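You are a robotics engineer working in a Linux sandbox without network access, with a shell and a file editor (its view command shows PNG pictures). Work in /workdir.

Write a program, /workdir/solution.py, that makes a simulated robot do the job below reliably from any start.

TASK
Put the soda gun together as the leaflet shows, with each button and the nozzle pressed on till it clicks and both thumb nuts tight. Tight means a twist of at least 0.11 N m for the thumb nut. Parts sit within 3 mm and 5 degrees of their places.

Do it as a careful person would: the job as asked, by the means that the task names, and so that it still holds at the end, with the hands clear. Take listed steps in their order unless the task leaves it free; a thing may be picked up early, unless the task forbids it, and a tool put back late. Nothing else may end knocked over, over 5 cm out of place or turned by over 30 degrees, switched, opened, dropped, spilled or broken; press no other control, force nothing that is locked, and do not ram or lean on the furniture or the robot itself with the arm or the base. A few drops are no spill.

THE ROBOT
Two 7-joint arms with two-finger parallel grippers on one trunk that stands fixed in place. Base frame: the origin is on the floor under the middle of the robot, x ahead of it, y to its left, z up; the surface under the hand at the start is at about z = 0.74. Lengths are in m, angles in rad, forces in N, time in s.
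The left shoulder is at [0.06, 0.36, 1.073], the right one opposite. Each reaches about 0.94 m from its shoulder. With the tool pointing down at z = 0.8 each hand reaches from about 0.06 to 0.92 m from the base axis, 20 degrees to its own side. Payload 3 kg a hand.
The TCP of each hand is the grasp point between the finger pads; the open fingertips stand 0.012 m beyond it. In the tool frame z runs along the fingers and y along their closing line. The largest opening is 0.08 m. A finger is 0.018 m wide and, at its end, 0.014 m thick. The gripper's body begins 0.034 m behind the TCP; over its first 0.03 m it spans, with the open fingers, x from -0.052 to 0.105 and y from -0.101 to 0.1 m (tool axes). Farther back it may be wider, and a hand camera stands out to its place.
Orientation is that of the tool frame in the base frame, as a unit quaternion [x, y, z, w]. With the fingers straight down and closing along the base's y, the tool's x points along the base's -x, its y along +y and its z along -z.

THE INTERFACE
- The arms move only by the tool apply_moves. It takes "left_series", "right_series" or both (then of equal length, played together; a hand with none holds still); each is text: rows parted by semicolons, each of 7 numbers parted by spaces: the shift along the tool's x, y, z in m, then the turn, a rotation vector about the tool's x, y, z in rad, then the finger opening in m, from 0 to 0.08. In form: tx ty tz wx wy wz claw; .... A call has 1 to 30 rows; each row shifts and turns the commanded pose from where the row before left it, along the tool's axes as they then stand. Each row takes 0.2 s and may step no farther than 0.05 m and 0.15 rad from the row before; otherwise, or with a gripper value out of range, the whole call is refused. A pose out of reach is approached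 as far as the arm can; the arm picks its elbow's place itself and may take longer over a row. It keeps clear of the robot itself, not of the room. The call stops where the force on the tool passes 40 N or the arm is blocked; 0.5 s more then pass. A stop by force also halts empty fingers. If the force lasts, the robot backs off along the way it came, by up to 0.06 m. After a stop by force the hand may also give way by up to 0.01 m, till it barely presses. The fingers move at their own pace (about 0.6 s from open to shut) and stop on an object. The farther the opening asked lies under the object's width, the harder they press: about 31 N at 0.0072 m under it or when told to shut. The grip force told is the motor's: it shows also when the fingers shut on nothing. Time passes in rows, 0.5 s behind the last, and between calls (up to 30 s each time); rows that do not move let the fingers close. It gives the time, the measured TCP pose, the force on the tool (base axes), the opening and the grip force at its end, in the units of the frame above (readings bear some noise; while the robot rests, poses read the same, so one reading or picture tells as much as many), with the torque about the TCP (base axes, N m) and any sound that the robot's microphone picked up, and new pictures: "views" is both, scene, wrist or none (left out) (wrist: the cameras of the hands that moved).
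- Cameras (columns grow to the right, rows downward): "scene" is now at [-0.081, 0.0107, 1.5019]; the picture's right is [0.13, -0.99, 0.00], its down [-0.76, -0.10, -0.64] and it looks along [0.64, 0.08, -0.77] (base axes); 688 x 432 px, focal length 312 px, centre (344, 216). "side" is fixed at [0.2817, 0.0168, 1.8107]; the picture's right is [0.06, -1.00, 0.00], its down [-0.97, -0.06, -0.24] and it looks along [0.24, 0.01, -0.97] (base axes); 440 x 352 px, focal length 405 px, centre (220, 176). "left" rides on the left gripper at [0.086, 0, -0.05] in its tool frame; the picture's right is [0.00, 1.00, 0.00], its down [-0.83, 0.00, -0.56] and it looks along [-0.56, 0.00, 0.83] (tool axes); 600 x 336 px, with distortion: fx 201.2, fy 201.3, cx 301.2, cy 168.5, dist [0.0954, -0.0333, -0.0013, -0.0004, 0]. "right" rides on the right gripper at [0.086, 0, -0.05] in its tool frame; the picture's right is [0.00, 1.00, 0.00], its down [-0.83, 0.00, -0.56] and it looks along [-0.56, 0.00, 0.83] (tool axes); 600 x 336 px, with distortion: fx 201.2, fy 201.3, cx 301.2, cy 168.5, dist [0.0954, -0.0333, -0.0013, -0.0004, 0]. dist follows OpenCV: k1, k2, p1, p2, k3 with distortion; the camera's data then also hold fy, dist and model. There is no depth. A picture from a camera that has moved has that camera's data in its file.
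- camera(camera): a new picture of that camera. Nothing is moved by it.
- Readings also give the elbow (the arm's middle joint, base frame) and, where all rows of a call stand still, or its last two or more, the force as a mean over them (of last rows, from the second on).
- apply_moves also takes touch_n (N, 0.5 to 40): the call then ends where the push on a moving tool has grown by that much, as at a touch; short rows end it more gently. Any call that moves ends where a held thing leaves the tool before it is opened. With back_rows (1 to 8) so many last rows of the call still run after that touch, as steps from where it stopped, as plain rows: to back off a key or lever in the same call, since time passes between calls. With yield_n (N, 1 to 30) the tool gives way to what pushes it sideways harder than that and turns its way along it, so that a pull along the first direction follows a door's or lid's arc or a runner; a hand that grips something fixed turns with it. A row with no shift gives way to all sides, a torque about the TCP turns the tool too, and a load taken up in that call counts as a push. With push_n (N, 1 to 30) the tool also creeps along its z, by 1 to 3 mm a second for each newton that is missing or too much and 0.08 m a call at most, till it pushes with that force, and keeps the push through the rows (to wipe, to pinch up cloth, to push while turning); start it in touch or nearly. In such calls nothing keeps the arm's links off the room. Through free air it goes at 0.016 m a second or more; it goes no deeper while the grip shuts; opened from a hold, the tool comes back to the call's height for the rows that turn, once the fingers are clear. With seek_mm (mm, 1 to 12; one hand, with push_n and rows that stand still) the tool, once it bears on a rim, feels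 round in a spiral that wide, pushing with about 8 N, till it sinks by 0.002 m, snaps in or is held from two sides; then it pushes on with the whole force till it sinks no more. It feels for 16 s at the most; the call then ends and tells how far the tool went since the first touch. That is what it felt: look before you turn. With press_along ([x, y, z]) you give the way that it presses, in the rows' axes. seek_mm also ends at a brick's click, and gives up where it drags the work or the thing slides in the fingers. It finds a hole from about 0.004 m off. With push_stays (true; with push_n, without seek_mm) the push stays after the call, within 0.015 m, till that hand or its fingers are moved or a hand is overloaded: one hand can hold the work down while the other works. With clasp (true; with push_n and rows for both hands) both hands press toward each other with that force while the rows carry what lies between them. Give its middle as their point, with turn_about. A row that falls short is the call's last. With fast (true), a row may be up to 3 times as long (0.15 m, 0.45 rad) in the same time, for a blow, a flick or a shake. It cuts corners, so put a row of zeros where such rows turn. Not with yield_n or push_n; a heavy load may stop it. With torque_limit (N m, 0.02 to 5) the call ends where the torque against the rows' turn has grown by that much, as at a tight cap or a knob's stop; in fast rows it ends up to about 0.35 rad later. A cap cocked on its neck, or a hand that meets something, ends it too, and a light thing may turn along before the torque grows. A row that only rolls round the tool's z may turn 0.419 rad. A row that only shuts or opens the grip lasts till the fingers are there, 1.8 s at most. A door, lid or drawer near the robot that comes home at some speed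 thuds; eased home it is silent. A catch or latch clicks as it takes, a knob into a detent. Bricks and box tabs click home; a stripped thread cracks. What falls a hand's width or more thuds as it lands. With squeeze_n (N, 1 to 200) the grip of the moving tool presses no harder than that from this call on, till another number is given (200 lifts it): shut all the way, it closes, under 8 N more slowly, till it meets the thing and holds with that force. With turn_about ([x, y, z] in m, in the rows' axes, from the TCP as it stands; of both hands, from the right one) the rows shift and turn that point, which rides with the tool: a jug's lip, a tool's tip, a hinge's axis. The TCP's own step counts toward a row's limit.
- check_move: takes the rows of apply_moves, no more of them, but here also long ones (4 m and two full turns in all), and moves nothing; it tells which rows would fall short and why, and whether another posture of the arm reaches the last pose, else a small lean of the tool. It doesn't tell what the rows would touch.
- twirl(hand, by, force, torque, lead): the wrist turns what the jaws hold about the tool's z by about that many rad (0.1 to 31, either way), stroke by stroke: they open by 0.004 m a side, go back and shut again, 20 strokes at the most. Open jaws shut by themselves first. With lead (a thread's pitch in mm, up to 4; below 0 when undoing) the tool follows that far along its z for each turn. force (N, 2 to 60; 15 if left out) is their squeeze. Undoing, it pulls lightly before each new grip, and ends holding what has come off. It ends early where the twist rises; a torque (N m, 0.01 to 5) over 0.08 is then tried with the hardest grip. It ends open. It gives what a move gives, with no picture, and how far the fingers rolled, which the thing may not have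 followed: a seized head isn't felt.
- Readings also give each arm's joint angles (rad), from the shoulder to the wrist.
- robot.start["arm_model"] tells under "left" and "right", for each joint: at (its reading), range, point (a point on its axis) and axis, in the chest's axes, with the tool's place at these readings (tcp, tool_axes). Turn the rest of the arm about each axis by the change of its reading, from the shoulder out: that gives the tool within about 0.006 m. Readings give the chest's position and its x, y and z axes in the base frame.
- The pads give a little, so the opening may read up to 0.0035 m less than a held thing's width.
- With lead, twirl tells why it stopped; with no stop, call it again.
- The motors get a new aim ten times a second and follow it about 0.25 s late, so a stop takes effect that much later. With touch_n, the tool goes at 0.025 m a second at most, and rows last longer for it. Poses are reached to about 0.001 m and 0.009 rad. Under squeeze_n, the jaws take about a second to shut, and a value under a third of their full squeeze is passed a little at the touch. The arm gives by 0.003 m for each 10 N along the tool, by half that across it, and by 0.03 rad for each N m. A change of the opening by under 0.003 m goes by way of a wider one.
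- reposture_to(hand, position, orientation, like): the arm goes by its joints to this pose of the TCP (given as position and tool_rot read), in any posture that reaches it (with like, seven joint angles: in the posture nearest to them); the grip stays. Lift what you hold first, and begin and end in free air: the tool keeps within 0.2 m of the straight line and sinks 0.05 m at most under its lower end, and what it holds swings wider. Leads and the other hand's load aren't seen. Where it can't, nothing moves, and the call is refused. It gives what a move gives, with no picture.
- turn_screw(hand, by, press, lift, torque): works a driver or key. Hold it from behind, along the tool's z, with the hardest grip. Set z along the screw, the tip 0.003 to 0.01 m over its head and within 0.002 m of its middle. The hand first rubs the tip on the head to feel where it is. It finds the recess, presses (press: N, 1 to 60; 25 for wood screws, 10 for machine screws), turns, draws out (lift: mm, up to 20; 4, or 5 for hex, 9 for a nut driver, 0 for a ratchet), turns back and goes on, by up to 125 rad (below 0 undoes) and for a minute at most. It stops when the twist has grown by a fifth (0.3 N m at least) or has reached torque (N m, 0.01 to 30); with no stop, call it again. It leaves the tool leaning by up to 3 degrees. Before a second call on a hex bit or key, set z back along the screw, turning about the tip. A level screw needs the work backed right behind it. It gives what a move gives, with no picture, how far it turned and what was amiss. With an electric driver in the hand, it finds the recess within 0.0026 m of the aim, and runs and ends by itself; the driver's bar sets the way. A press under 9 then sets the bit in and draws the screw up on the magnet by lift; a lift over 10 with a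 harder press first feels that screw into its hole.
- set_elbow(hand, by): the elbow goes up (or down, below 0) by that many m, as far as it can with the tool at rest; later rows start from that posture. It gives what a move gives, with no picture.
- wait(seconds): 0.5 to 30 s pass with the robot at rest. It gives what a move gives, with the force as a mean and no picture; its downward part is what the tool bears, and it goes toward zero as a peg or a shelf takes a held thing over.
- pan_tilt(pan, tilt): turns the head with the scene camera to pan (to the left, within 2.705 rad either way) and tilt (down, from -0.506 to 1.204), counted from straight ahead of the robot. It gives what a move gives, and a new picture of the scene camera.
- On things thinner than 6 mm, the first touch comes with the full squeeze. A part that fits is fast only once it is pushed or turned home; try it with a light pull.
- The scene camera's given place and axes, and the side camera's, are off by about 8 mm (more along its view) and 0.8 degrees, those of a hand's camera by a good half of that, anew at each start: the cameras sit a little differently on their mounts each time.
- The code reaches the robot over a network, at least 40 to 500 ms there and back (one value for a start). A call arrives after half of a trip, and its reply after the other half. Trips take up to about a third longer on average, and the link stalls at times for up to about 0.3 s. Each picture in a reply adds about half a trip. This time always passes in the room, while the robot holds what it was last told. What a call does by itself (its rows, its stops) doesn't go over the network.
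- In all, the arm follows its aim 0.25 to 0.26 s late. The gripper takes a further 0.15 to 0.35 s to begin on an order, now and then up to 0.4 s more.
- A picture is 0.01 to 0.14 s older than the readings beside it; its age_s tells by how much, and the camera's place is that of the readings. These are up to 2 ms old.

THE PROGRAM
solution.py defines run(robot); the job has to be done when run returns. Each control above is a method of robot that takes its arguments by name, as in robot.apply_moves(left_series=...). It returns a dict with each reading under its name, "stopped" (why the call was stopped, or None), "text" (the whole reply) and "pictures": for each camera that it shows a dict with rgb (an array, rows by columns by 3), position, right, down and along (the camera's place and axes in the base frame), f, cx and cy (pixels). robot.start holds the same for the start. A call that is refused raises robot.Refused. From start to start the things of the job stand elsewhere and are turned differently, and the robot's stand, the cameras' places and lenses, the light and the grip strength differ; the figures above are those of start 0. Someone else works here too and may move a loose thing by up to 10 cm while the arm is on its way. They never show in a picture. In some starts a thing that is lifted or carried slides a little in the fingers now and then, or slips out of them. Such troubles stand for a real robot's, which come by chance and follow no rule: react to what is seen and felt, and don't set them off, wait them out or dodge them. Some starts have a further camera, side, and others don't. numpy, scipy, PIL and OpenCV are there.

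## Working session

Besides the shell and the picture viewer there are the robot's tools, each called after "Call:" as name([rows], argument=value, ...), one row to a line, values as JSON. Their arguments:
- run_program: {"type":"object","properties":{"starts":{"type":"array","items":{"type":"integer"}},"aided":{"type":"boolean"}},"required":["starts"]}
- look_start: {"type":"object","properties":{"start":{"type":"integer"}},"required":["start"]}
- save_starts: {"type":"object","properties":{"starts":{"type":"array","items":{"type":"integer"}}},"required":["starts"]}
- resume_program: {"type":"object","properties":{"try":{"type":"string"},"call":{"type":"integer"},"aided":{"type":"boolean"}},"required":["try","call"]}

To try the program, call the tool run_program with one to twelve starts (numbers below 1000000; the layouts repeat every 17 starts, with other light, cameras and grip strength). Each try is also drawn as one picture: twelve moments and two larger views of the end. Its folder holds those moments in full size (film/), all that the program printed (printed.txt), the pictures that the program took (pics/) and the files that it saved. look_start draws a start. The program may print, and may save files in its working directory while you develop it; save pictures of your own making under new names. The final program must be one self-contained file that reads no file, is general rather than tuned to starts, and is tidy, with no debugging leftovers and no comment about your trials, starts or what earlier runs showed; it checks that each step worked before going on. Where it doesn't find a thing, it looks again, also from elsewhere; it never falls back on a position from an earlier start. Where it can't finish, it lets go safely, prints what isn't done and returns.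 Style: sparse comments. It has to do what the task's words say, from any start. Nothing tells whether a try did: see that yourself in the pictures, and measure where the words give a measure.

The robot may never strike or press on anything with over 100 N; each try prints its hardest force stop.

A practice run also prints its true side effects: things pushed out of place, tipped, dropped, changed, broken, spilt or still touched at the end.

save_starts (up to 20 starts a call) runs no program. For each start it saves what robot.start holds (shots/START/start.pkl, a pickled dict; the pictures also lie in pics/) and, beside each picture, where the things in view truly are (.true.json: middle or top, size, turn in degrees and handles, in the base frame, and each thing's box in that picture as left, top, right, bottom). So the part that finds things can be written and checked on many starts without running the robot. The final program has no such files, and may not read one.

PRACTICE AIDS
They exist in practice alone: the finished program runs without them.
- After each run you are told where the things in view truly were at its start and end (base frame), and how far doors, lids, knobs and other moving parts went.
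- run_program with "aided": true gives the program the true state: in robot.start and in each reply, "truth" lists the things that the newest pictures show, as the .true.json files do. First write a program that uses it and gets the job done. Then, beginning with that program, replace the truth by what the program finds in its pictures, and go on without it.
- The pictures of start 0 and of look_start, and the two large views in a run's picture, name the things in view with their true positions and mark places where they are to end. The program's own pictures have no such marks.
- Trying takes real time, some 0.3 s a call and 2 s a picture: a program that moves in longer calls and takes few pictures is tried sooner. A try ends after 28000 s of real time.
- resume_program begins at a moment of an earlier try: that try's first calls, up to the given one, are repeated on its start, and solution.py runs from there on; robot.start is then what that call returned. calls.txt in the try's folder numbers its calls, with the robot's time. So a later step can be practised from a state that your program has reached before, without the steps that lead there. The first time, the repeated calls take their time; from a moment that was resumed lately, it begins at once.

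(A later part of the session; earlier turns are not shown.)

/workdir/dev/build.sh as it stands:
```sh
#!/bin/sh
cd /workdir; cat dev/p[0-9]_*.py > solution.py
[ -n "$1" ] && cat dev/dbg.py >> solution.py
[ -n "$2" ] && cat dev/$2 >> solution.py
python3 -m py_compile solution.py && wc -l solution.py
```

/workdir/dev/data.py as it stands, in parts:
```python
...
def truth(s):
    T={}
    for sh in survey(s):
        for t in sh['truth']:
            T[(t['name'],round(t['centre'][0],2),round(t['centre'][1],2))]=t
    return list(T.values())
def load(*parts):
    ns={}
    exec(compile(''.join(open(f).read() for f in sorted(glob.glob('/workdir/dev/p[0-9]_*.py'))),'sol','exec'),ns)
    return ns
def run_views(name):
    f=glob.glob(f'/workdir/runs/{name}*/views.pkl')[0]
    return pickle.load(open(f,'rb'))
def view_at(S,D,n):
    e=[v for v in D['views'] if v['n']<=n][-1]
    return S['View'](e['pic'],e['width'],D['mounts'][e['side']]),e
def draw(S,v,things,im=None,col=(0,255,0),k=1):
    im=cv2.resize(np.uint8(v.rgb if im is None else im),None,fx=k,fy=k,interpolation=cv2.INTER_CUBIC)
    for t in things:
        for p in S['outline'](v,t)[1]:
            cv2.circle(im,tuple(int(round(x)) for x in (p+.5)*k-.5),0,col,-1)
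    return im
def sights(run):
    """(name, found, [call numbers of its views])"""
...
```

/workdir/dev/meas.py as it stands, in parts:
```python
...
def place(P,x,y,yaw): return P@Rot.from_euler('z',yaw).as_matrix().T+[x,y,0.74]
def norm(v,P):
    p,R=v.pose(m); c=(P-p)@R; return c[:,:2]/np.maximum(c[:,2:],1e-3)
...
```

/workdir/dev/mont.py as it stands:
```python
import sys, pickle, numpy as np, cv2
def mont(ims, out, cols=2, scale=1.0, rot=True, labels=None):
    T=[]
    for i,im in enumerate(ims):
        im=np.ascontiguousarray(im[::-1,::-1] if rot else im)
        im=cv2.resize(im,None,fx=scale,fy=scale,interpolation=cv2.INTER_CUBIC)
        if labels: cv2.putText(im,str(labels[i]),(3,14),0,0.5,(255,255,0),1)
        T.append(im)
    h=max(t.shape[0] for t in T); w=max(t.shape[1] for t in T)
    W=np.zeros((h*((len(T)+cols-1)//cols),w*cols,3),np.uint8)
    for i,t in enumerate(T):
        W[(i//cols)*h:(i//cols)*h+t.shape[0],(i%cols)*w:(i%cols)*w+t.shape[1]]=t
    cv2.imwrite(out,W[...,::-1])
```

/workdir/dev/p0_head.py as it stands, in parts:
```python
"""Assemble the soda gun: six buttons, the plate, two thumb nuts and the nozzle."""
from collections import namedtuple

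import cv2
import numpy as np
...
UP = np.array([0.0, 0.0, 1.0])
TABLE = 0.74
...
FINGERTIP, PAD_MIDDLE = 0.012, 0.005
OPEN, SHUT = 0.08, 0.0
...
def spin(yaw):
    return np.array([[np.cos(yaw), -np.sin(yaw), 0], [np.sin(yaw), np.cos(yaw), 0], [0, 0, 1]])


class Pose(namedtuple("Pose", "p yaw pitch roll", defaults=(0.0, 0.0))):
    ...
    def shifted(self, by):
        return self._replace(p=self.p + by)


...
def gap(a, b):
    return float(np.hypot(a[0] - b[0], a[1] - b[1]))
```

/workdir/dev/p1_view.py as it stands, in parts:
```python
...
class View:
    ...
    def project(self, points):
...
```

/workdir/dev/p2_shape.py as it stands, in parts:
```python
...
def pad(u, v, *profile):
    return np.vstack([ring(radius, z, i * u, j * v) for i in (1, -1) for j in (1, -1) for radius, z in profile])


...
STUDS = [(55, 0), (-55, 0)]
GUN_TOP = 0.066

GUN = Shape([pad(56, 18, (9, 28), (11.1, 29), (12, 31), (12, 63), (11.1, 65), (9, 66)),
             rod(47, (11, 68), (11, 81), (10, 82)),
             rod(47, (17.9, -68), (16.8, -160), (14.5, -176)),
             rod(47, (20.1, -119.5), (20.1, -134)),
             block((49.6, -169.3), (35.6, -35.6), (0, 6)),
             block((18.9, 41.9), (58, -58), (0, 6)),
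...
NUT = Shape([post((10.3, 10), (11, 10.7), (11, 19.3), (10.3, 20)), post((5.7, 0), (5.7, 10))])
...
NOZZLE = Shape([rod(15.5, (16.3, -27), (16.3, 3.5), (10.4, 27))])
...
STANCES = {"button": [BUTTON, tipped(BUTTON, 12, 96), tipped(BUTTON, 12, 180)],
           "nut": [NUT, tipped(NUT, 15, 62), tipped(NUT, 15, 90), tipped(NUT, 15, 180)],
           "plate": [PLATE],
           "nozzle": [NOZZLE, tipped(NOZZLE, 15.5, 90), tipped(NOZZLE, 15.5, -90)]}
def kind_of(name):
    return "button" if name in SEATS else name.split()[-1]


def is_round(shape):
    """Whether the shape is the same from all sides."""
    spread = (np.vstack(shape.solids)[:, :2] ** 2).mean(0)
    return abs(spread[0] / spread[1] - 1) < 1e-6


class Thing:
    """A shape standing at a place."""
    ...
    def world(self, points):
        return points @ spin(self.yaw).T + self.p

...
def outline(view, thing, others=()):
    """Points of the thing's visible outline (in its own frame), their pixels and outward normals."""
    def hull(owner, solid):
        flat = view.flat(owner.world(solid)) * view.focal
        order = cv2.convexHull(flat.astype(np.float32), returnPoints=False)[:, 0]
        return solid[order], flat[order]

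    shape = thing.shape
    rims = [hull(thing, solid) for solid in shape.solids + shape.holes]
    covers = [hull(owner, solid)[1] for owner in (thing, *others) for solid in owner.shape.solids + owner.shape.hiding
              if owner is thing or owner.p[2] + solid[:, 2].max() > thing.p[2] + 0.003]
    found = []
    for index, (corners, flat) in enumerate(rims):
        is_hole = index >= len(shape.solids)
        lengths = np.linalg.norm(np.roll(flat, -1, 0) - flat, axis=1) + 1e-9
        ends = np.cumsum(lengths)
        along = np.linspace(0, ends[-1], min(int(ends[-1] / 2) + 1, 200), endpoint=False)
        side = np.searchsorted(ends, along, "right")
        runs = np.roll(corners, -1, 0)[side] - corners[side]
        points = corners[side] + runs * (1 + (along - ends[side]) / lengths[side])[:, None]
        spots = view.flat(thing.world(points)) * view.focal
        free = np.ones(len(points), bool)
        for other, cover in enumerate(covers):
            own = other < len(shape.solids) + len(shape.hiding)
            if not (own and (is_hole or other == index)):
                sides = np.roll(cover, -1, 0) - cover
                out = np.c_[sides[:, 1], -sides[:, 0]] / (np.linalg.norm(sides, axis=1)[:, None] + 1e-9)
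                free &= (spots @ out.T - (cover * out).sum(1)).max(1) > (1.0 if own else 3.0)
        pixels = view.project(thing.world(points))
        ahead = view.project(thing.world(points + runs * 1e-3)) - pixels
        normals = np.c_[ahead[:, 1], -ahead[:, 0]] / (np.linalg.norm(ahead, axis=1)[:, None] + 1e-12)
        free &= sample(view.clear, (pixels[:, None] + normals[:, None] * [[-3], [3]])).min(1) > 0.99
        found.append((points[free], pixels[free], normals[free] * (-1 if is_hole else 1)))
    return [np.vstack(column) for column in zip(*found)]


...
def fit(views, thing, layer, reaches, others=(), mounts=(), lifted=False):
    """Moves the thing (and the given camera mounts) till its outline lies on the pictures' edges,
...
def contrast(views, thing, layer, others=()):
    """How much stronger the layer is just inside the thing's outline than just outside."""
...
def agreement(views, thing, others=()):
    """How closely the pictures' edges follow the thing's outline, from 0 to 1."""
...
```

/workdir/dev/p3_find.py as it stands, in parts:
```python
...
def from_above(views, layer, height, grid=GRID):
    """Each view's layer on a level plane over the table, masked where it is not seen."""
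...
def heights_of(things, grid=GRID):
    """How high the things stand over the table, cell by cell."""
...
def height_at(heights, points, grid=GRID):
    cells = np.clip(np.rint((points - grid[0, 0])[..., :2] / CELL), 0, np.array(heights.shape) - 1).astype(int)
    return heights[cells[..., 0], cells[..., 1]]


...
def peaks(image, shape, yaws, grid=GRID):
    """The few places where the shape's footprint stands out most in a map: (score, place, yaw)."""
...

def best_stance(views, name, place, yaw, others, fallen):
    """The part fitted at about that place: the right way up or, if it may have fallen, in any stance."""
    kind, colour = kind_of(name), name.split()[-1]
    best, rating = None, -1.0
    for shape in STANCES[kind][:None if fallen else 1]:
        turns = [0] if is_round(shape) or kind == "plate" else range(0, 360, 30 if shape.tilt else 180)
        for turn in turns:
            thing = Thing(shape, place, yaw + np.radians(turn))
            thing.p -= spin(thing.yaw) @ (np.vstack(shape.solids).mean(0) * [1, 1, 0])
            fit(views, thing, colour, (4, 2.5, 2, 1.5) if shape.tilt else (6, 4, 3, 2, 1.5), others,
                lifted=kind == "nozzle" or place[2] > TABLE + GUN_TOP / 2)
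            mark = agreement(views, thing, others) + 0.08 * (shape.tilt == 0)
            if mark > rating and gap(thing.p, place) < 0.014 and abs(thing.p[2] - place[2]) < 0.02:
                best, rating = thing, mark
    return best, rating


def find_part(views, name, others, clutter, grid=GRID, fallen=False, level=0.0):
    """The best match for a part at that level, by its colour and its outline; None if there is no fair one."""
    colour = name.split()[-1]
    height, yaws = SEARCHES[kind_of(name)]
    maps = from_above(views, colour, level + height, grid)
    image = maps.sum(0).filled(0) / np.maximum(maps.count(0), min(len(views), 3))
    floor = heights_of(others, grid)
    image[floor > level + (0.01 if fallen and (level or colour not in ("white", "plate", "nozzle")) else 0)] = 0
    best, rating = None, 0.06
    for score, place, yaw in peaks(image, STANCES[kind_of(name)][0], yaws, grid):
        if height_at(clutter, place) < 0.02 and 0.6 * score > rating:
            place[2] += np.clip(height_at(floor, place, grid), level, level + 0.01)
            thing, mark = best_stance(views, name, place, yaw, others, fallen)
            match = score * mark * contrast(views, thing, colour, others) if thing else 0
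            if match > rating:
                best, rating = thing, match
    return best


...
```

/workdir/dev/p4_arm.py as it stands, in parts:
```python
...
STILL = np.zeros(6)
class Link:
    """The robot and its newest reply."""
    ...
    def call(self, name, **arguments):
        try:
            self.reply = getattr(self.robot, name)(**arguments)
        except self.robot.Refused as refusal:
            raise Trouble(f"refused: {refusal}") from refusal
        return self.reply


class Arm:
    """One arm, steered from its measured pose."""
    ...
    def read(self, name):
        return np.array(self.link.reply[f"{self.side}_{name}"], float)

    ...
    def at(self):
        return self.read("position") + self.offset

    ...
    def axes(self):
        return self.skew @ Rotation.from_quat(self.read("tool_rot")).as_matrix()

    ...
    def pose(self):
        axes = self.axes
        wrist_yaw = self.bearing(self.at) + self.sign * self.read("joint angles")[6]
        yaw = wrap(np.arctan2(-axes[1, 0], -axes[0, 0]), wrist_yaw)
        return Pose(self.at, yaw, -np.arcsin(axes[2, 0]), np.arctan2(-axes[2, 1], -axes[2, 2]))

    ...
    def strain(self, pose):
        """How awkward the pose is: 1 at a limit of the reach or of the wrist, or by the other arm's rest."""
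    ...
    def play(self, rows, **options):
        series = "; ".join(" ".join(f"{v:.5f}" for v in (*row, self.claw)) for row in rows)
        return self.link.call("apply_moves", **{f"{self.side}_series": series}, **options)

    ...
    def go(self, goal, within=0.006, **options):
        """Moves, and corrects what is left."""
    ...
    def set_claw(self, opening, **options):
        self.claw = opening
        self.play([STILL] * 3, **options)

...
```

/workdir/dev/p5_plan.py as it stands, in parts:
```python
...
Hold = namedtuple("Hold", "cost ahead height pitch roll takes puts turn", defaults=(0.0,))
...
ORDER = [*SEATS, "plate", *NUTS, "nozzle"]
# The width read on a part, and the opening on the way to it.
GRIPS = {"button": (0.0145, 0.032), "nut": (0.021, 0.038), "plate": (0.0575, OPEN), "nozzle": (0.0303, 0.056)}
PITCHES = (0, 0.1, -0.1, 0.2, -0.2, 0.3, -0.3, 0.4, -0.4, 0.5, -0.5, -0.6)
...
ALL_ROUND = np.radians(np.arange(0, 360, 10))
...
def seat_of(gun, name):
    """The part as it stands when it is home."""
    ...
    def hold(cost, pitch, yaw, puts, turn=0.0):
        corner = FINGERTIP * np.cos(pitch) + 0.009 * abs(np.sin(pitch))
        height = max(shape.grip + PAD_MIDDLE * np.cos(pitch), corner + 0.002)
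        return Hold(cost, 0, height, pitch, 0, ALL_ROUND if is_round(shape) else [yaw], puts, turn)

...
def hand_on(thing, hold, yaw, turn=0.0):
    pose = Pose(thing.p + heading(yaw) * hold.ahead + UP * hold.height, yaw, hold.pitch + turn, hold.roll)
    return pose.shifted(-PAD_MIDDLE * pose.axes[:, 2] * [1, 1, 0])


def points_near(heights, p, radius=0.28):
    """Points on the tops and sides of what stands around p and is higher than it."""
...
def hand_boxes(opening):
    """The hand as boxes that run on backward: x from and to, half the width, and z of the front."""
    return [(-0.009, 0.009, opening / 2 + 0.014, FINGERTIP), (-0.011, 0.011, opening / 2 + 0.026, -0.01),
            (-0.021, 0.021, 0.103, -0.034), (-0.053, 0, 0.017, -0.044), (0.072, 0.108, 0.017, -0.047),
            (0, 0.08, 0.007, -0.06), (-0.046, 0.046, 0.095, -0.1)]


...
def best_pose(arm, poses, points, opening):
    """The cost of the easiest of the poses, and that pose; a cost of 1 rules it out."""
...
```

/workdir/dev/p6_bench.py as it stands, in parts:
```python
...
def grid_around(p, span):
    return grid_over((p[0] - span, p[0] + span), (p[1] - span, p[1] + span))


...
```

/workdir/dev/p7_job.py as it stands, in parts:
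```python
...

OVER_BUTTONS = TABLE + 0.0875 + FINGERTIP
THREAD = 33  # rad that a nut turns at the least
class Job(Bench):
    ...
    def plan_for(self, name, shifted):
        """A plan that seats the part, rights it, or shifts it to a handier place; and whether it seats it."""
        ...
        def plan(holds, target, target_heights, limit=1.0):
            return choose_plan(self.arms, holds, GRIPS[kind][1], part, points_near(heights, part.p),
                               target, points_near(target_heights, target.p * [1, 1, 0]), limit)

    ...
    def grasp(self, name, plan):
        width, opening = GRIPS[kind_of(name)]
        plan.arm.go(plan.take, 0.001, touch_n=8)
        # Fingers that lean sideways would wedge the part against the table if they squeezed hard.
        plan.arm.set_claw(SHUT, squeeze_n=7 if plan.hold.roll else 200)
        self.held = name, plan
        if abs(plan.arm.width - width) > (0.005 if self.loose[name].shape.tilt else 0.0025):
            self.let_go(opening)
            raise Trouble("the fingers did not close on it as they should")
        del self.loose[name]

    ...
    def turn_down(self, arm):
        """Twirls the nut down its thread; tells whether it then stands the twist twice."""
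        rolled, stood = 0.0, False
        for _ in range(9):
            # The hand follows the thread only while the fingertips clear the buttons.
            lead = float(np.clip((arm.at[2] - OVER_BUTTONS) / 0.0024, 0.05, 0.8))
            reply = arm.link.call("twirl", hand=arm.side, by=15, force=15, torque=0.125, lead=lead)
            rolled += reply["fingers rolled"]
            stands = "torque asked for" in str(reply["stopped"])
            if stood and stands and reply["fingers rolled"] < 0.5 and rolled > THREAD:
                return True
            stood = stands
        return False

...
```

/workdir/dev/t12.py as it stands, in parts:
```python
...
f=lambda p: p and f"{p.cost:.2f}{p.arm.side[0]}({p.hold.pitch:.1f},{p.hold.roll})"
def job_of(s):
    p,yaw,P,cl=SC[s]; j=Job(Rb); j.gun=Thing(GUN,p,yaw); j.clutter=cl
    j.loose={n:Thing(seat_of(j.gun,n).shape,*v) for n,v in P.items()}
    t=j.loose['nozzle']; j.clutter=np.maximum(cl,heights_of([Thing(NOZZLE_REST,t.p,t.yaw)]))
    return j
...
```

View /workdir/v/a.png

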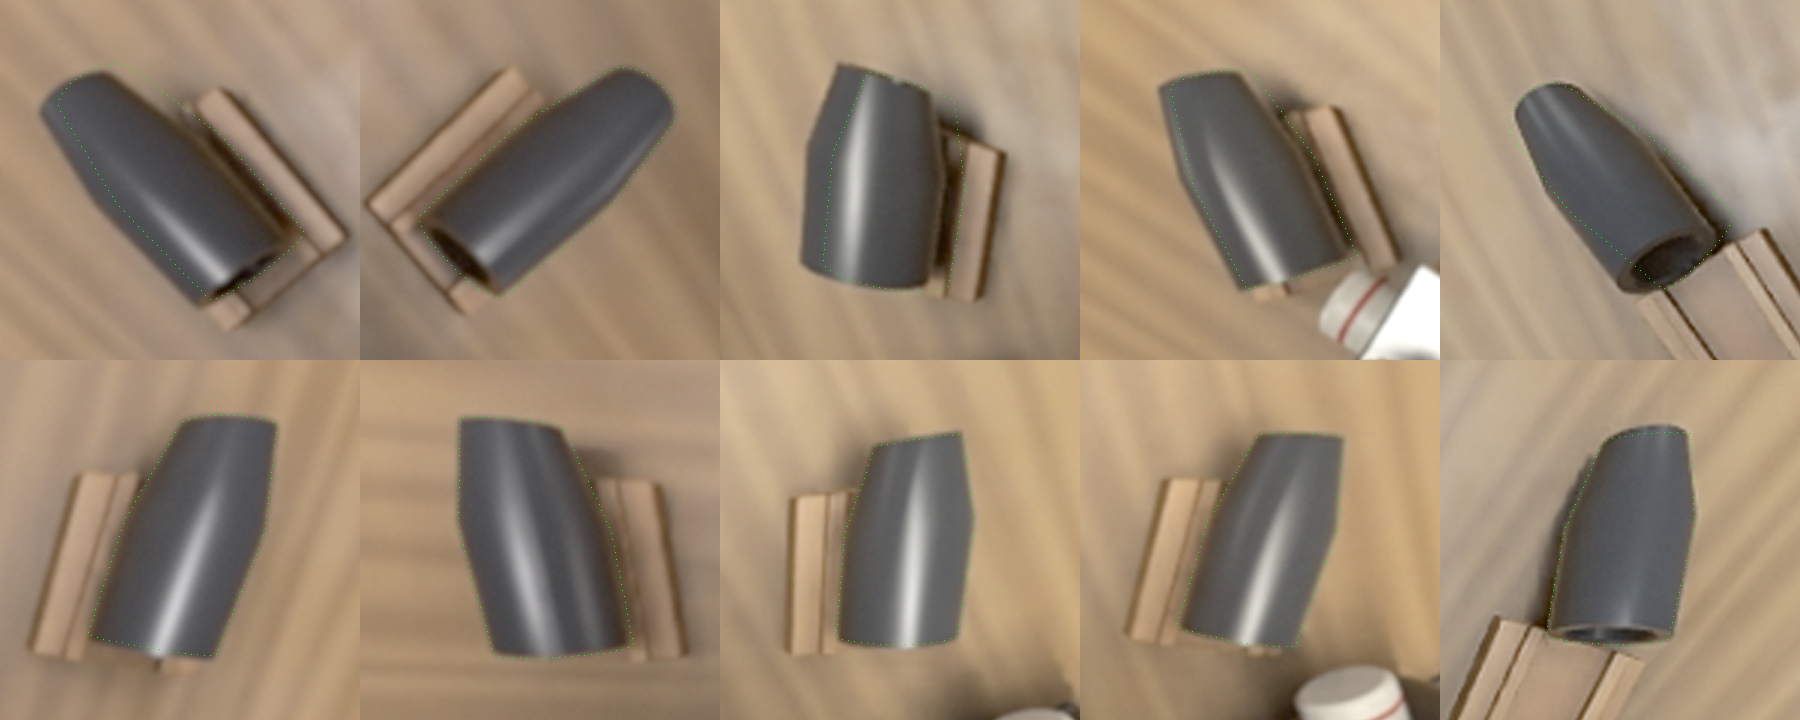

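```bash
cd /workdir
cd dev; cat > t29.py <<'EOF'
from data import *
import os
S=load()
if not os.path.exists('noz.pkl'):
    out=[]
    for d in sorted(glob.glob('/workdir/runs/018*/views.pkl')+glob.glob('/workdir/runs/02[04]*/views.pkl')):
        run=d.split('/')[-2]; D=run_views(run); lay=int(run.split('start')[1])%17
        t=[t for t in truth(17+lay) if t['name']=='nozzle'][0]
        for k,s in enumerate(x for x in sights(run) if x[0]=='nozzle'):
            es=[[v for v in D['views'] if v['n']==n][0] for n in s[2]]
            p=np.array(t['centre'][:2]+[.7495])
            if run=='024_start53' and k: p=np.array([[0,.712,.603,.603][k],[0,.299,0,0][k],.74])
            if run=='024_start56' and k: p=np.array([.578,0,.7495])
            out.append((run,k,[(e['pic'],e['width'],D['mounts'][e['side']]) for e in es],p,D['gun']))
    pickle.dump(out,open('noz.pkl','wb'))
for run,k,es,p,gun in pickle.load(open('noz.pkl','rb')):
    views=[S['View'](*e) for e in es]; others=[S['Thing'](S['GUN'],*gun)]
    r=[]
    for fallen in (False,True):
        th=S['find_part'](views,'nozzle',others,np.zeros(S['GRID'].shape[:2]),S['grid_around'](p,0.1),fallen)
        r.append('None' if th is None else f"{((th.p-p)*1000).round(1)} {np.degrees(S['wrap'](th.yaw)):.0f} t{th.shape.tilt:.0f} a{S['agreement'](views,th,others):.2f}")
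    print(run[4:],k,r[0],'' if r[0]==r[1] else r[1])
EOF
python3 - <<'EOF'
p='p3_find.py'; s=open(p).read()
old=s[s.index("def best_stance"):s.index("def find_part")]
new='''def best_stance(views, name, place, yaw, others, fallen):
    """The part fitted at about that place: the right way up or, if it may have fallen, in any stance."""
    kind, colour = kind_of(name), name.split()[-1]
    on_gun = place[2] > TABLE + GUN_TOP / 2
    best, rating = None, -1.0
    for shape in STANCES[kind][:None if fallen else 1]:
        turns = [0] if is_round(shape) or kind == "plate" else range(0, 360, 30 if shape.tilt else 180)
        heights = (TABLE, TABLE + ON_REST) if shape is NOZZLE and not on_gun else [place[2]]
        for turn, height in product(turns, heights):
            thing = Thing(shape, (*place[:2], height), yaw + np.radians(turn))
            thing.p -= spin(thing.yaw) @ (np.vstack(shape.solids).mean(0) * [1, 1, 0])
            fit(views, thing, colour, (4, 2.5, 2, 1.5) if shape.tilt else (6, 4, 3, 2, 1.5), others, lifted=on_gun)
            mark = agreement(views, thing, others) + 0.08 * (shape.tilt == 0)
            if mark > rating and gap(thing.p, place) < 0.014 and abs(thing.p[2] - place[2]) < 0.02:
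                best, rating = thing, mark
    return best, rating


'''
open(p,'w').write(s.replace(old,new))
p='p0_head.py'; s=open(p).read()
open(p,'w').write(s.replace("from collections import namedtuple\n","from collections import namedtuple\nfrom itertools import product\n"))
p='p2_shape.py'; s=open(p).read()
open(p,'w').write(s.replace("GUN_TOP = 0.066\n","GUN_TOP, ON_REST = 0.066, 0.0096\n"))
EOF
python3 t29.py
```

```text
start19 0 [ 0.1 -0.2  0.1] 101 t0 a0.50 
start20 0 [-0.6  0.7  0.1] 114 t0 a0.57 
start25 0 [1.  0.5 0.1] 115 t0 a0.56 
start26 0 [ 0.7 -0.1  0.1] 96 t0 a0.44 
start29 0 [0.7 0.2 0.1] 117 t0 a0.44 
start30 0 [-0.4 -0.8  0.1] 110 t0 a0.52 
start34 0 [ 0.7 -0.2  0.1] 111 t0 a0.49 
start35 0 [-0.5  0.4  0.1] 111 t0 a0.54 
start38 0 [-0.5  0.4  0.1] 94 t0 a0.67 
start41 0 [0.  0.5 0.1] 129 t0 a0.48 
start45 0 [-0.5  0.3  0.1] 53 t0 a0.60 
start47 0 [-0.9 -0.5  0.1] 111 t0 a0.61 
start48 0 [-0.9 -0.5  0.1] 117 t0 a0.54 
start49 0 [-0.6 -0.1  0.1] 105 t0 a0.61 
start50 0 [-0.4 -0.2  0.1] 101 t0 a0.53 
start53 0 [-0.2  0.5  0.1] 101 t0 a0.61 
start53 1 [-1.8 -1.8 -0. ] 105 t0 a0.34 
start53 2 [-0.2 -0.8 -0. ] 169 t0 a0.68 
start53 3 [ 0.3 -0.5  0. ] 170 t0 a0.67 
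start54 0 [0.6 0.9 0.1] 114 t0 a0.52 
start56 0 [-0.2 -0.   0.1] 86 t0 a0.56 
start56 1 [0.  0.1 0.1] 179 t0 a0.46 
start56 2 [0.2 0.1 0.1] 180 t0 a0.50 
start57 0 [ 0.3 -0.5  0.1] 59 t0 a0.60 
start57 1 [1.  0.1 0.1] 60 t0 a0.55 
start57 2 [ 0.2 -0.4  0.1] 59 t0 a0.61 
start59 0 [0.8 0.2 0.1] 114 t0 a0.48 
start61 0 [ 0.1 -0.   0.1] 65 t0 a0.64 
start64 0 [-0.2  0.7  0.1] 110 t0 a0.52 
start65 0 [ 0.3 -0.5  0.1] 118 t0 a0.48 
```

```bash
cd /workdir; python3 - <<'EOF'
p='dev/p7_job.py'; s=open(p).read()
old='''        if abs(plan.arm.width - width) > (0.005 if self.loose[name].shape.tilt else 0.0025):
'''
new='''        if abs(plan.arm.width - width) > (0.005 if self.loose[name].shape.tilt or plan.hold.roll else 0.0015):
'''
assert old in s; s=s.replace(old,new)
old=s[s.index("        rolled, stood = 0.0, False"):s.index("            rolled += reply")]
new='''        rolled, stood = 0.0, False
        for _ in range(9):
            reply = arm.link.call("twirl", hand=arm.side, by=13, force=15, torque=0.125, lead=0.8)
            # The hand sinks with the nut, and its fingertips would catch on the buttons.
            arm.claw = GRIPS["nut"][1]
            arm.go(arm.pose.shifted(UP * (OVER_BUTTONS - arm.at[2])), 0.001)
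'''
s=s.replace(old,new).replace("OVER_BUTTONS = TABLE + 0.0875 + FINGERTIP","OVER_BUTTONS = TABLE + 0.0885 + FINGERTIP")
open(p,'w').write(s)
p='dev/p5_plan.py'; s=open(p).read()
open(p,'w').write(s.replace('''"plate": (0.0575, OPEN), "nozzle": (0.0303, 0.056)''','''"plate": (0.0577, OPEN), "nozzle": (0.0304, 0.056)'''))
EOF
for w in 1 2 3 5; do echo $(grep -h 'squeeze_n' runs/02[04]*/log.txt | grep -oE " w$w[0-9]\.[0-9]" | sort | uniq -c | tr -d '\n'); done
cat > dev/e15.py <<'EOF'

def run(robot):
    link = Link(robot)
    arm = Arm(link, "left"); arm.claw = 0.036
    def nuts():
        arm.claw = 0.036
        r = arm.play([STILL], views="wrist")
        return min((gap(t['centre'], arm.at), t['yaw']) for t in r['truth'] if 'nut' in t['name'])[1]
    p = arm.pose
    arm.go(p._replace(p=np.array([p.p[0], p.p[1], TABLE + 0.1005])), 0.0007)
    print(nuts())
    for tq in (0.04, 0.04, 0.06, 0.08, 0.1, 0.125, 0.125, 0, 0.14, 0.17, 0.2, 0.25, 0.3):
        if tq:
            r = link.call("twirl", hand="left", by=9 if tq < .05 else 4, force=15, torque=tq, lead=0.8 if tq < .05 else 0.05)
            print(tq, r["fingers rolled"], r["strokes"], (r["stopped"] or '')[-9:], r.get("heard") or '', nuts())
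        else:
            arm.set_claw(SHUT, squeeze_n=200); g = arm.read("gripper_force")
            arm.play([[0, 0, 0, 0, 0, 0.012]] * 25, torque_limit=0.4); m = arm.read("moment")
            arm.set_claw(0.036); print('slow', g, m, nuts())
EOF
sh dev/build.sh "" e15.py
```

```text
1 w13.9 1 w14.0 1 w14.1 10 w14.2 11 w14.3 24 w14.4 9 w14.5 18 w14.6 13 w14.7 5 w14.8 7 w14.9 3 w15.0 2 w15.1 2 w15.3 1 w16.5 1 w17.2 1 w17.7
1 w20.2 4 w20.4 5 w20.5 4 w20.6 8 w20.7 10 w20.8 14 w20.9 10 w21.0 1 w21.1 2 w21.3 1 w21.4 1 w24.0
2 w30.2 2 w30.3 1 w30.4 5 w30.5 7 w30.6 2 w30.7 1 w32.7
2 w57.5 1 w57.6 6 w57.7 2 w57.8 3 w57.9 2 w58.0 1 w58.2
1173 solution.py
```

Call:
resume_program(try="024_start53", call=368, aided=true)

```text
start 53: the program ran to its end; ended at 1102 s after 34 calls; force stops 0; side effects: none; picture: runs/025_start53/film.png
truly, at the start (base frame, m): button plate middle [0.696, -0.252, 0.744], turned -37.0 degrees; red button middle [0.491, 0.177, 0.748], turned 142.0 degrees; green button middle [0.77, 0.117, 0.748], turned 55.0 degrees; blue button middle [0.555, 0.14, 0.748], turned -62.0 degrees; yellow button middle [0.583, 0.256, 0.748], turned 28.0 degrees; white button middle [0.586, 0.363, 0.748], turned -154.0 degrees; orange button middle [0.528, -0.001, 0.748], turned -70.0 degrees; thumb nut middle [0.614, 0.036, 0.75], turned -108.0 degrees; thumb nut middle [0.691, 0.159, 0.75], turned -23.0 degrees; nozzle middle [0.723, 0.255, 0.765], turned -177.0 degrees; nozzle rest middle [0.724, 0.246, 0.747], turned -79.0 degrees; yellow dasher middle [0.623, 0.493, 0.776], turned 90.0 degrees; red dasher middle [0.623, 0.551, 0.776], turned 90.0 degrees; dust cap middle [0.708, 0.505, 0.75], turned 90.0 degrees; dust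 cap middle [0.768, 0.505, 0.75], turned 90.0 degrees; drying block middle [0.623, 0.58, 0.75], turned -90.0 degrees
truly, at the end (base frame, m): button plate middle [0.734, 0.02, 0.81], turned -90.0 degrees; red button middle [0.746, 0.046, 0.816], turned 144.0 degrees; green button middle [0.746, 0.02, 0.816], turned -102.0 degrees; blue button middle [0.746, -0.006, 0.816], turned -65.0 degrees; yellow button middle [0.72, 0.046, 0.816], turned 88.0 degrees; white button middle [0.72, 0.02, 0.816], turned -148.0 degrees; orange button middle [0.72, -0.006, 0.816], turned -76.0 degrees; thumb nut middle [0.614, 0.036, 0.75], turned -108.0 degrees; thumb nut middle [0.733, 0.075, 0.825], turned -37.0 degrees; nozzle middle [0.723, 0.255, 0.765], turned -177.0 degrees; leaflet middle [0.91, 0.117, 0.873], turned -93.0 degrees; nozzle rest middle [0.724, 0.246, 0.747], turned -79.0 degrees; yellow dasher middle [0.623, 0.493, 0.776], turned 90.0 degrees; dust cap middle [0.708, 0.505, 0.75], turned 90.0 degrees; dust cap middle [0.768, 0.505, 0.75], turned 90.0 degrees
75.0
0.04 5.672 10   111.0
0.04 1.92 3 asked for  -4.0
0.06 0.035 2 asked for  -13.0
0.08 0.035 2 asked for  -23.0
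0.1 0.035 2 asked for  -26.0
0.125 0.035 2 asked for  -27.0
0.125 0.035 2 asked for  -28.0
slow 20.1 [-0.08  0.01  0.14] -32.0
0.14 0.035 2 asked for  -32.0
0.17 3.997 3   -34.0
0.2 3.997 3   -35.0
0.25 3.997 3   -36.0
0.3 3.997 2   -37.0
```

```bash
cd /workdir; grep -B12 -h 'w16.5' runs/02[04]*/log.txt | grep -E 'w16.5|<<' | cut -c1-120; sed -n '349,420p' runs/024_start64/log.txt | grep -E '^<<|^!!' | cut -c1-170; cat dev/t12.py; cd dev; cat > t30.py <<'EOF'
from data import *
S=load()
D=run_views('024_start64'); ims=[]
for s in [s for s in sights('024_start64') if s[0]=='rear nut']:
    col=[]
    for n in s[2]:
        v,e=view_at(S,D,n); p=np.array([.689,-.078,.74]); c=v.project(p+[0,0,.01]).astype(int)
        im=np.pad(draw(S,v,[S['Thing'](S['NUT'],p)],im=255*(v.rgb/255)**.6,k=3),((200,200),(200,200),(0,0)))
        col.append(im[c[1]*3+50:c[1]*3+350,c[0]*3+50:c[0]*3+350])
    ims.append(np.vstack(col))
cv2.imwrite('/workdir/v/a.png',np.hstack(ims)[...,::-1])
EOF
python3 t30.py
```

```text
<< approach yellow True
#231 t459 l apply 3 {'squeeze_n': 200} p[597.4, -32.6, 16.9] F[-0.6, -0.1, 0.4] w16.5 g20 m0.0 j0.5 e0.28  
#232 t461 l apply 5  p[597.4, -32.3, 142.9] F[0.3, 0.3, 0.3] w16.5 g20 m-0.01 j0.5 e0.29  
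#233 t465 l apply 16  p[593.9, -37.2, 138.5] F[-0.4, 0.3, 0.4] w16.5 g20 m-0.02 j-0.1 e0.15  
#234 t466 l apply 4  p[594.4, -35.6, 41.0] F[0.4, 0.5, -0.1] w16.5 g20 m0.04 j-0.1 e0.13  
#235 t468 l apply 5 {'touch_n': 4} p[595.4, -35.0, 18.2] F[-0.5, 0.7, -0.4] w16.5 g20 m-0.01 j-0.1 e0.13  w 3 (left hand
<< plan_for rear nut cost 0.85 left (0.0, 0.0245, -0.5, 0.0, 0.0) take [687.4, -77.1, 24.5] 3.11 put [596.5, -1.8, 24.5] 4.02 direct False
<< sight False 
<< search [690.9, -77.9, 0.0] yaw -7 tilt 0
<< plan_for rear nut None direct True
<< sight True [689.3, -76.7, 0.0] yaw 17 tilt 0
<< plan_for rear nut cost 0.84 right (0.0, 0.0261, 0.4, 0.0, 0.0) take [687.3, -76.5, 26.1] 6.23 put [596.1, -0.0, 26.1] 6.29 direct False
<< sight True [689.1, -76.2, 0.0] yaw 9 tilt 0
<< approach rear nut True
<< plan_for rear nut cost 0.11 right (0.0, 0.0225, 0.0, 0.0, 0.0) take [598.0, 0.0, 22.5] 6.81 put [733.8, -184.1, 97.5] 6.81 direct True
from data import *
import time
S=load(); globals().update(S)
SC=pickle.load(open('/workdir/dev/scenes.pkl','rb'))
class Rb: start=None
f=lambda p: p and f"{p.cost:.2f}{p.arm.side[0]}({p.hold.pitch:.1f},{p.hold.roll})"
def job_of(s):
    p,yaw,P,cl=SC[s]; j=Job(Rb); j.gun=Thing(GUN,p,yaw); j.clutter=cl
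    j.loose={n:Thing(seat_of(j.gun,n).shape,*v) for n,v in P.items()}
    t=j.loose['nozzle']; j.clutter=np.maximum(cl,heights_of([Thing(NOZZLE_REST,t.p,t.yaw)]))
    return j
if __name__=='__main__':
  for s in SC:
    t0=time.time(); j=job_of(s); line=f'{s} '
    for n in [n for n in ORDER if n in j.loose]:
        shifted=False
        for k in range(3):
            pl,seat=j.plan_for(n,shifted)
            if pl is None or pl.cost>.35 or not seat or k: line+=f"{n[:3]}{'' if seat else '>'}{f(pl)} "
            if pl is None or seat: break
            j.loose[n]=pl.target; shifted=True
        del j.loose[n]; j.fitted[n]=seat_of(j.gun,n)
    print(line,round(time.time()-t0,1))
```

View /workdir/v/a.png

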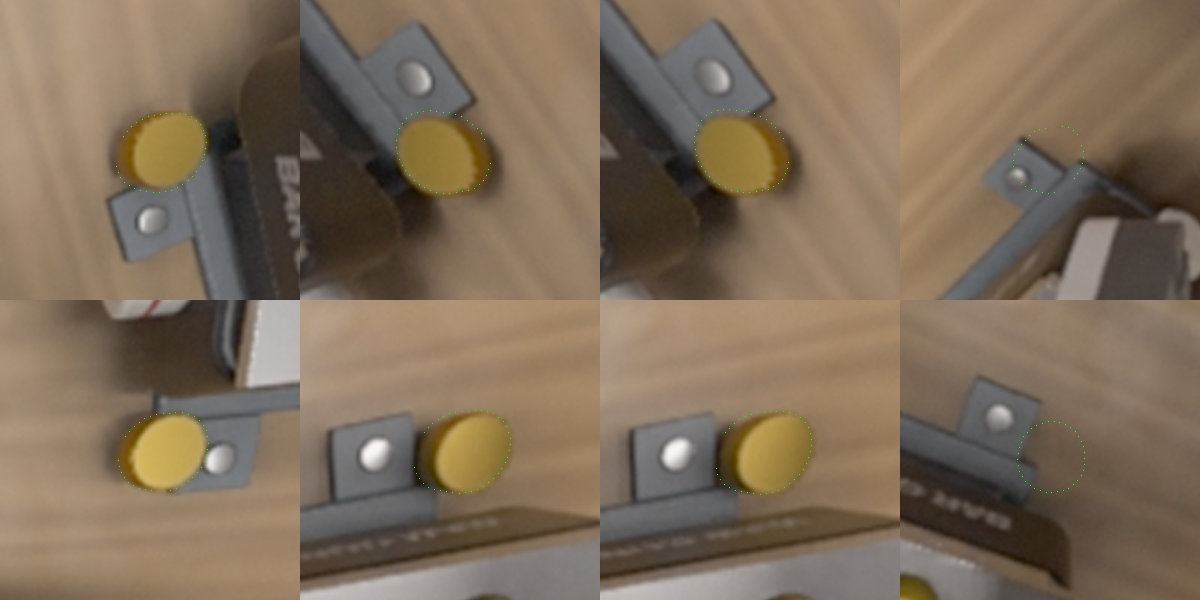

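```bash
cd /workdir/dev; cat > t31.py <<'EOF'
from data import *
S=load(); globals().update(S)
D=run_views('024_start64'); gun=Thing(GUN,*D['gun'])
others=[gun]+[seat_of(gun,n) for n in ORDER[:8]]
for s in [s for s in sights('024_start64') if s[0]=='rear nut'][:3]:
    views=[view_at(S,D,n)[0] for n in s[2]]; p=np.array([.689,-.078,.74]); grid=grid_around(p,.03)
    maps=from_above(views,'nut',.015,grid); image=maps.sum(0).filled(0)/np.maximum(maps.count(0),2); floor=heights_of(others,grid)
    image[floor>0]=0
    for score,place,yaw in peaks(image,NUT,[0],grid):
        th,mark=best_stance(views,'rear nut',place,yaw,others,False)
        print(s[2],score,place,height_at(D['clutter'],place),height_at(floor,place,grid),th and th.p,mark,th and contrast(views,th,'nut',others))
    th=Thing(NUT,p); print('  true',agreement(views,th,others),[ (contrast([v],th,'nut',others),len(outline(v,th,others)[0]),len(outline(v,th)[0])) for v in views])
    print('  ', find_part(views,'rear nut',others,D['clutter'],grid))
EOF
python3 t31.py
```

```text
[279, 282] 0.78782094 [ 0.689 -0.078  0.74 ] 0.0 0.0 [ 0.6926 -0.0794  0.74  ] 0.30409007316155 0.0
  true 0.40537964235138435 [(np.float32(0.689799), 16, 39), (0.0, 12, 39)]
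   None
[306, 308] 0.8215224 [ 0.691 -0.076  0.74 ] 0.0 0.0 [ 0.6893 -0.0767  0.74  ] 0.5030872867868541 0.6809872
  true 0.2775822952315951 [(np.float32(0.47862822), 18, 41), (np.float32(0.7163091), 32, 40)]
   <Thing object at 0x7f58ea82e340>
[310, 312] 0.8157339 [ 0.689 -0.076  0.74 ] 0.0 0.0 [ 0.6892 -0.0765  0.74  ] 0.50088448844819 0.69757456
  true 0.2634645748440616 [(np.float32(0.48604637), 18, 42), (np.float32(0.72570926), 32, 40)]
   <Thing object at 0x7f58ea8392e0>
```

```bash
cd /workdir/dev; python3 - <<'EOF'
p='p2_shape.py'; s=open(p).read()
old=s[s.index("    covers = [hull(owner"):s.index("    found = []")]
new='''    covers = [(hull(owner, solid)[1], owner.p[2] + solid[:, 2].max() - thing.p[2]) for owner in (thing, *others)
              for solid in owner.shape.solids + owner.shape.hiding]
'''
s=s.replace(old,new)
old=s[s.index("        for other, cover in enumerate(covers):"):s.index("        pixels = view.project(thing.world(points))\n        ahead")]
new='''        for other, (cover, top) in enumerate(covers):
            own = other < len(shape.solids) + len(shape.hiding)
            if not (own and (is_hole or other == index)):
                sides = np.roll(cover, -1, 0) - cover
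                out = np.c_[sides[:, 1], -sides[:, 0]] / (np.linalg.norm(sides, axis=1)[:, None] + 1e-9)
                outside = (spots @ out.T - (cover * out).sum(1)).max(1)
                free &= outside > 1 if own else (outside > 3) | (points[:, 2] > top - 0.003)
'''
s=s.replace(old,new); open(p,'w').write(s)
EOF
python3 t31.py; cat > t32.py <<'EOF'
from t12 import *
for name,c in (('rear nut',(.689,-.077)),('orange',(.799,-.174))):
  for dx in (-2,0,2,4):
    line=''
    for dy in (-2,0,2):
        j=job_of(30); j.gun=Thing(GUN,(.733,-.13,.74),np.pi/2)
        for n in ORDER[:ORDER.index(name)]:
            j.loose.pop(n,None); j.fitted[n]=seat_of(j.gun,n)
        j.loose[name]=Thing(STANCES[kind_of(name)][0],(c[0]+dx/1000,c[1]+dy/1000,.74))
        t=time.time(); pl,seat=j.plan_for(name,False); line+=f"{f(pl)} {pl and round(pl.hold.height*1000)} {time.time()-t:.1f}s | "
    print(name,dx,line)
EOF
python3 t32.py
```

```text
[279, 282] 0.78782094 [ 0.689 -0.078  0.74 ] 0.0 0.0 [ 0.689  -0.0771  0.74  ] 0.46084189749922144 0.7576474
  true 0.27532465727974825 [(np.float32(0.6719005), 34, 39), (np.float32(0.81641173), 39, 39)]
   <Thing object at 0x7fcac9c728a0>
[306, 308] 0.8215224 [ 0.691 -0.076  0.74 ] 0.0 0.0 [ 0.6894 -0.0767  0.74  ] 0.5550966496671502 0.77988577
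  true 0.23511088371452843 [(np.float32(0.48158547), 37, 41), (np.float32(0.73696566), 40, 40)]
   <Thing object at 0x7fcac9c8e270>
[310, 312] 0.8157339 [ 0.689 -0.076  0.74 ] 0.0 0.0 [ 0.6894 -0.0766  0.74  ] 0.5468898517497475 0.8005866
  true 0.25159799642618624 [(np.float32(0.4998322), 38, 42), (np.float32(0.7491898), 40, 40)]
   <Thing object at 0x7fcac9cfd2e0>
rear nut -2 0.74r(0.4,0) 26 3.0s | 0.68r(0.4,0) 26 3.1s | 0.68r(0.4,0) 26 3.0s | 
rear nut 0 0.84r(0.4,0) 26 3.0s | 0.84r(0.4,0) 26 3.0s | 0.84r(0.4,0) 26 3.1s | 
rear nut 2 None None 2.9s | None None 2.8s | None None 2.8s | 
rear nut 4 None None 2.8s | None None 2.8s | None None 2.8s | 
orange -2 0.70r(-0.1,0) 22 2.6s | 0.73r(-0.1,0) 22 2.5s | 0.76r(0.0,-0.2) 25 2.4s | 
orange 0 0.95r(0.0,-0.2) 25 2.4s | 0.87r(-0.1,0) 22 2.8s | 0.82r(-0.1,0) 22 2.7s | 
orange 2 0.91r(-0.1,-0.2) 20 2.7s | 0.94r(-0.1,-0.2) 20 2.7s | None None 2.8s | 
orange 4 0.92r(0.1,0) 20 2.7s | 0.94r(0.1,0) 20 2.6s | None None 2.7s | 
```

```bash
cd /workdir/dev; cat > t33.py <<'EOF'
from t12 import *
import itertools
def per_box(points,pose,opening):
    x,y,z=pose.axes.T@(points-pose.p).T
    return [round(1000*np.sqrt((np.array([np.maximum(b-x,x-fr),abs(y)-w,z-l]).clip(0)**2).sum(0).min()),1) for b,fr,w,l in hand_boxes(opening)]
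for name,c,ops,h0 in (('rear nut',(.691,-.077),(.038,.031),.0195),('orange',(.801,-.172),(.032,.025),.0165)):
    j=job_of(30); j.gun=Thing(GUN,(.733,-.13,.74),np.pi/2)
    for n in ORDER[:ORDER.index(name)]:
        j.loose.pop(n,None); j.fitted[n]=seat_of(j.gun,n)
    part=j.loose[name]=Thing(STANCES[kind_of(name)][0],(*c,.74)); pts=points_near(j.heights(name),part.p)
    for op in ops:
        R=[]
        for pitch,roll,hi,ahead in itertools.product(np.arange(-.7,.71,.1),(0,.2,-.2),(0,.003,.005),(0,.004,-.004)):
            hold=Hold(0,ahead,h0+hi+.004*abs(pitch)+.016*abs(roll),pitch,roll,0,0)
            for arm in j.arms:
                c_,pose=best_pose(arm,[hand_on(part,hold,y) for y in ALL_ROUND],pts,op)
                if pose: R.append((round(float(c_),2),arm.side[0],round(float(pitch),1),roll,hi,ahead,round(float(pose.yaw),2),round(float(arm.strain(pose)),2),per_box(pts,pose,op)))
        print(name,op,len(R))
        for r in sorted(R)[:3]+[r for r in sorted(R) if r[5]==0][:3]: print('   ',*r[:8],*r[8])
EOF
python3 t33.py
```

```text
rear nut 0.038 95
    0.32 r 0.4 0 0.005 -0.004 0.0 0.05 4.5 10.8 11.9 4.8 81.6 42.8 53.7
    0.35 r 0.4 0.2 0.003 -0.004 0.0 0.05 4.0 10.6 12.1 5.3 83.7 42.1 55.0
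    0.35 r 0.5 0.2 0 -0.004 0.0 0.06 3.9 12.6 15.7 7.4 80.9 47.3 60.6
    0.96 r 0.4 0 0.005 0 0.0 0.05 0.9 6.8 8.4 1.8 78.0 38.8 51.3
    0.97 r 0.5 0.2 0 0 0.0 0.05 0.8 8.7 11.9 5.6 77.1 43.3 57.8
    0.97 r 0.5 0.2 0.005 0 0.0 0.05 0.8 8.7 12.5 7.9 79.0 43.7 61.3
rear nut 0.031 96
    0.32 r 0.4 0 0.005 -0.004 0.0 0.05 4.5 10.8 11.9 4.8 81.6 42.8 53.7
    0.35 r 0.4 0.2 0.003 -0.004 0.0 0.05 4.0 10.6 12.1 5.3 83.7 42.1 55.0
    0.35 r 0.5 0.2 0 -0.004 0.0 0.06 3.9 12.6 15.7 7.4 80.9 47.3 60.6
    0.96 r 0.4 0 0.005 0 0.0 0.05 0.9 6.8 8.4 1.8 78.0 38.8 51.3
    0.97 r 0.5 0.2 0 0 0.0 0.05 0.8 8.7 11.9 5.6 77.1 43.3 57.8
    0.97 r 0.5 0.2 0.005 0 0.0 0.05 0.8 8.7 12.5 7.9 79.0 43.7 61.3
orange 0.032 32
    0.39 r -0.0 -0.2 0.005 -0.004 0.17 0.03 18.9 15.7 7.4 33.5 3.0 3.5 45.4
    0.57 r -0.1 -0.2 0.005 -0.004 6.11 0.05 14.3 20.2 5.9 34.9 2.3 7.1 43.7
    0.57 r 0.1 0 0.005 -0.004 2.79 0.25 18.1 24.4 3.6 4.4 12.5 44.4 45.9
    0.7 r 0.2 0.2 0.005 0 2.97 0.57 17.4 25.5 10.4 7.1 8.7 40.1 50.5
    0.74 r 0.2 0.2 0.003 0 2.97 0.57 17.1 25.4 8.9 6.5 7.8 38.9 48.7
    0.79 r -0.0 -0.2 0.005 0 6.11 0.03 19.3 23.0 4.2 34.3 1.4 1.7 38.7
orange 0.025 32
    0.39 r -0.0 -0.2 0.005 -0.004 0.17 0.03 19.5 16.3 7.4 33.5 3.0 3.5 45.4
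    0.57 r -0.1 -0.2 0.005 -0.004 6.11 0.05 15.1 20.2 5.9 34.9 2.3 7.1 43.7
    0.57 r 0.1 0 0.005 -0.004 2.79 0.25 19.3 24.4 3.6 4.4 12.5 44.4 45.9
    0.7 r 0.2 0.2 0.005 0 2.97 0.57 18.3 25.5 10.4 7.1 8.7 40.1 50.5
    0.74 r 0.2 0.2 0.003 0 2.97 0.57 17.9 25.4 8.9 6.5 7.8 38.9 48.7
    0.79 r -0.0 -0.2 0.005 0 6.11 0.03 19.9 23.0 4.2 34.3 1.4 1.7 38.7
```

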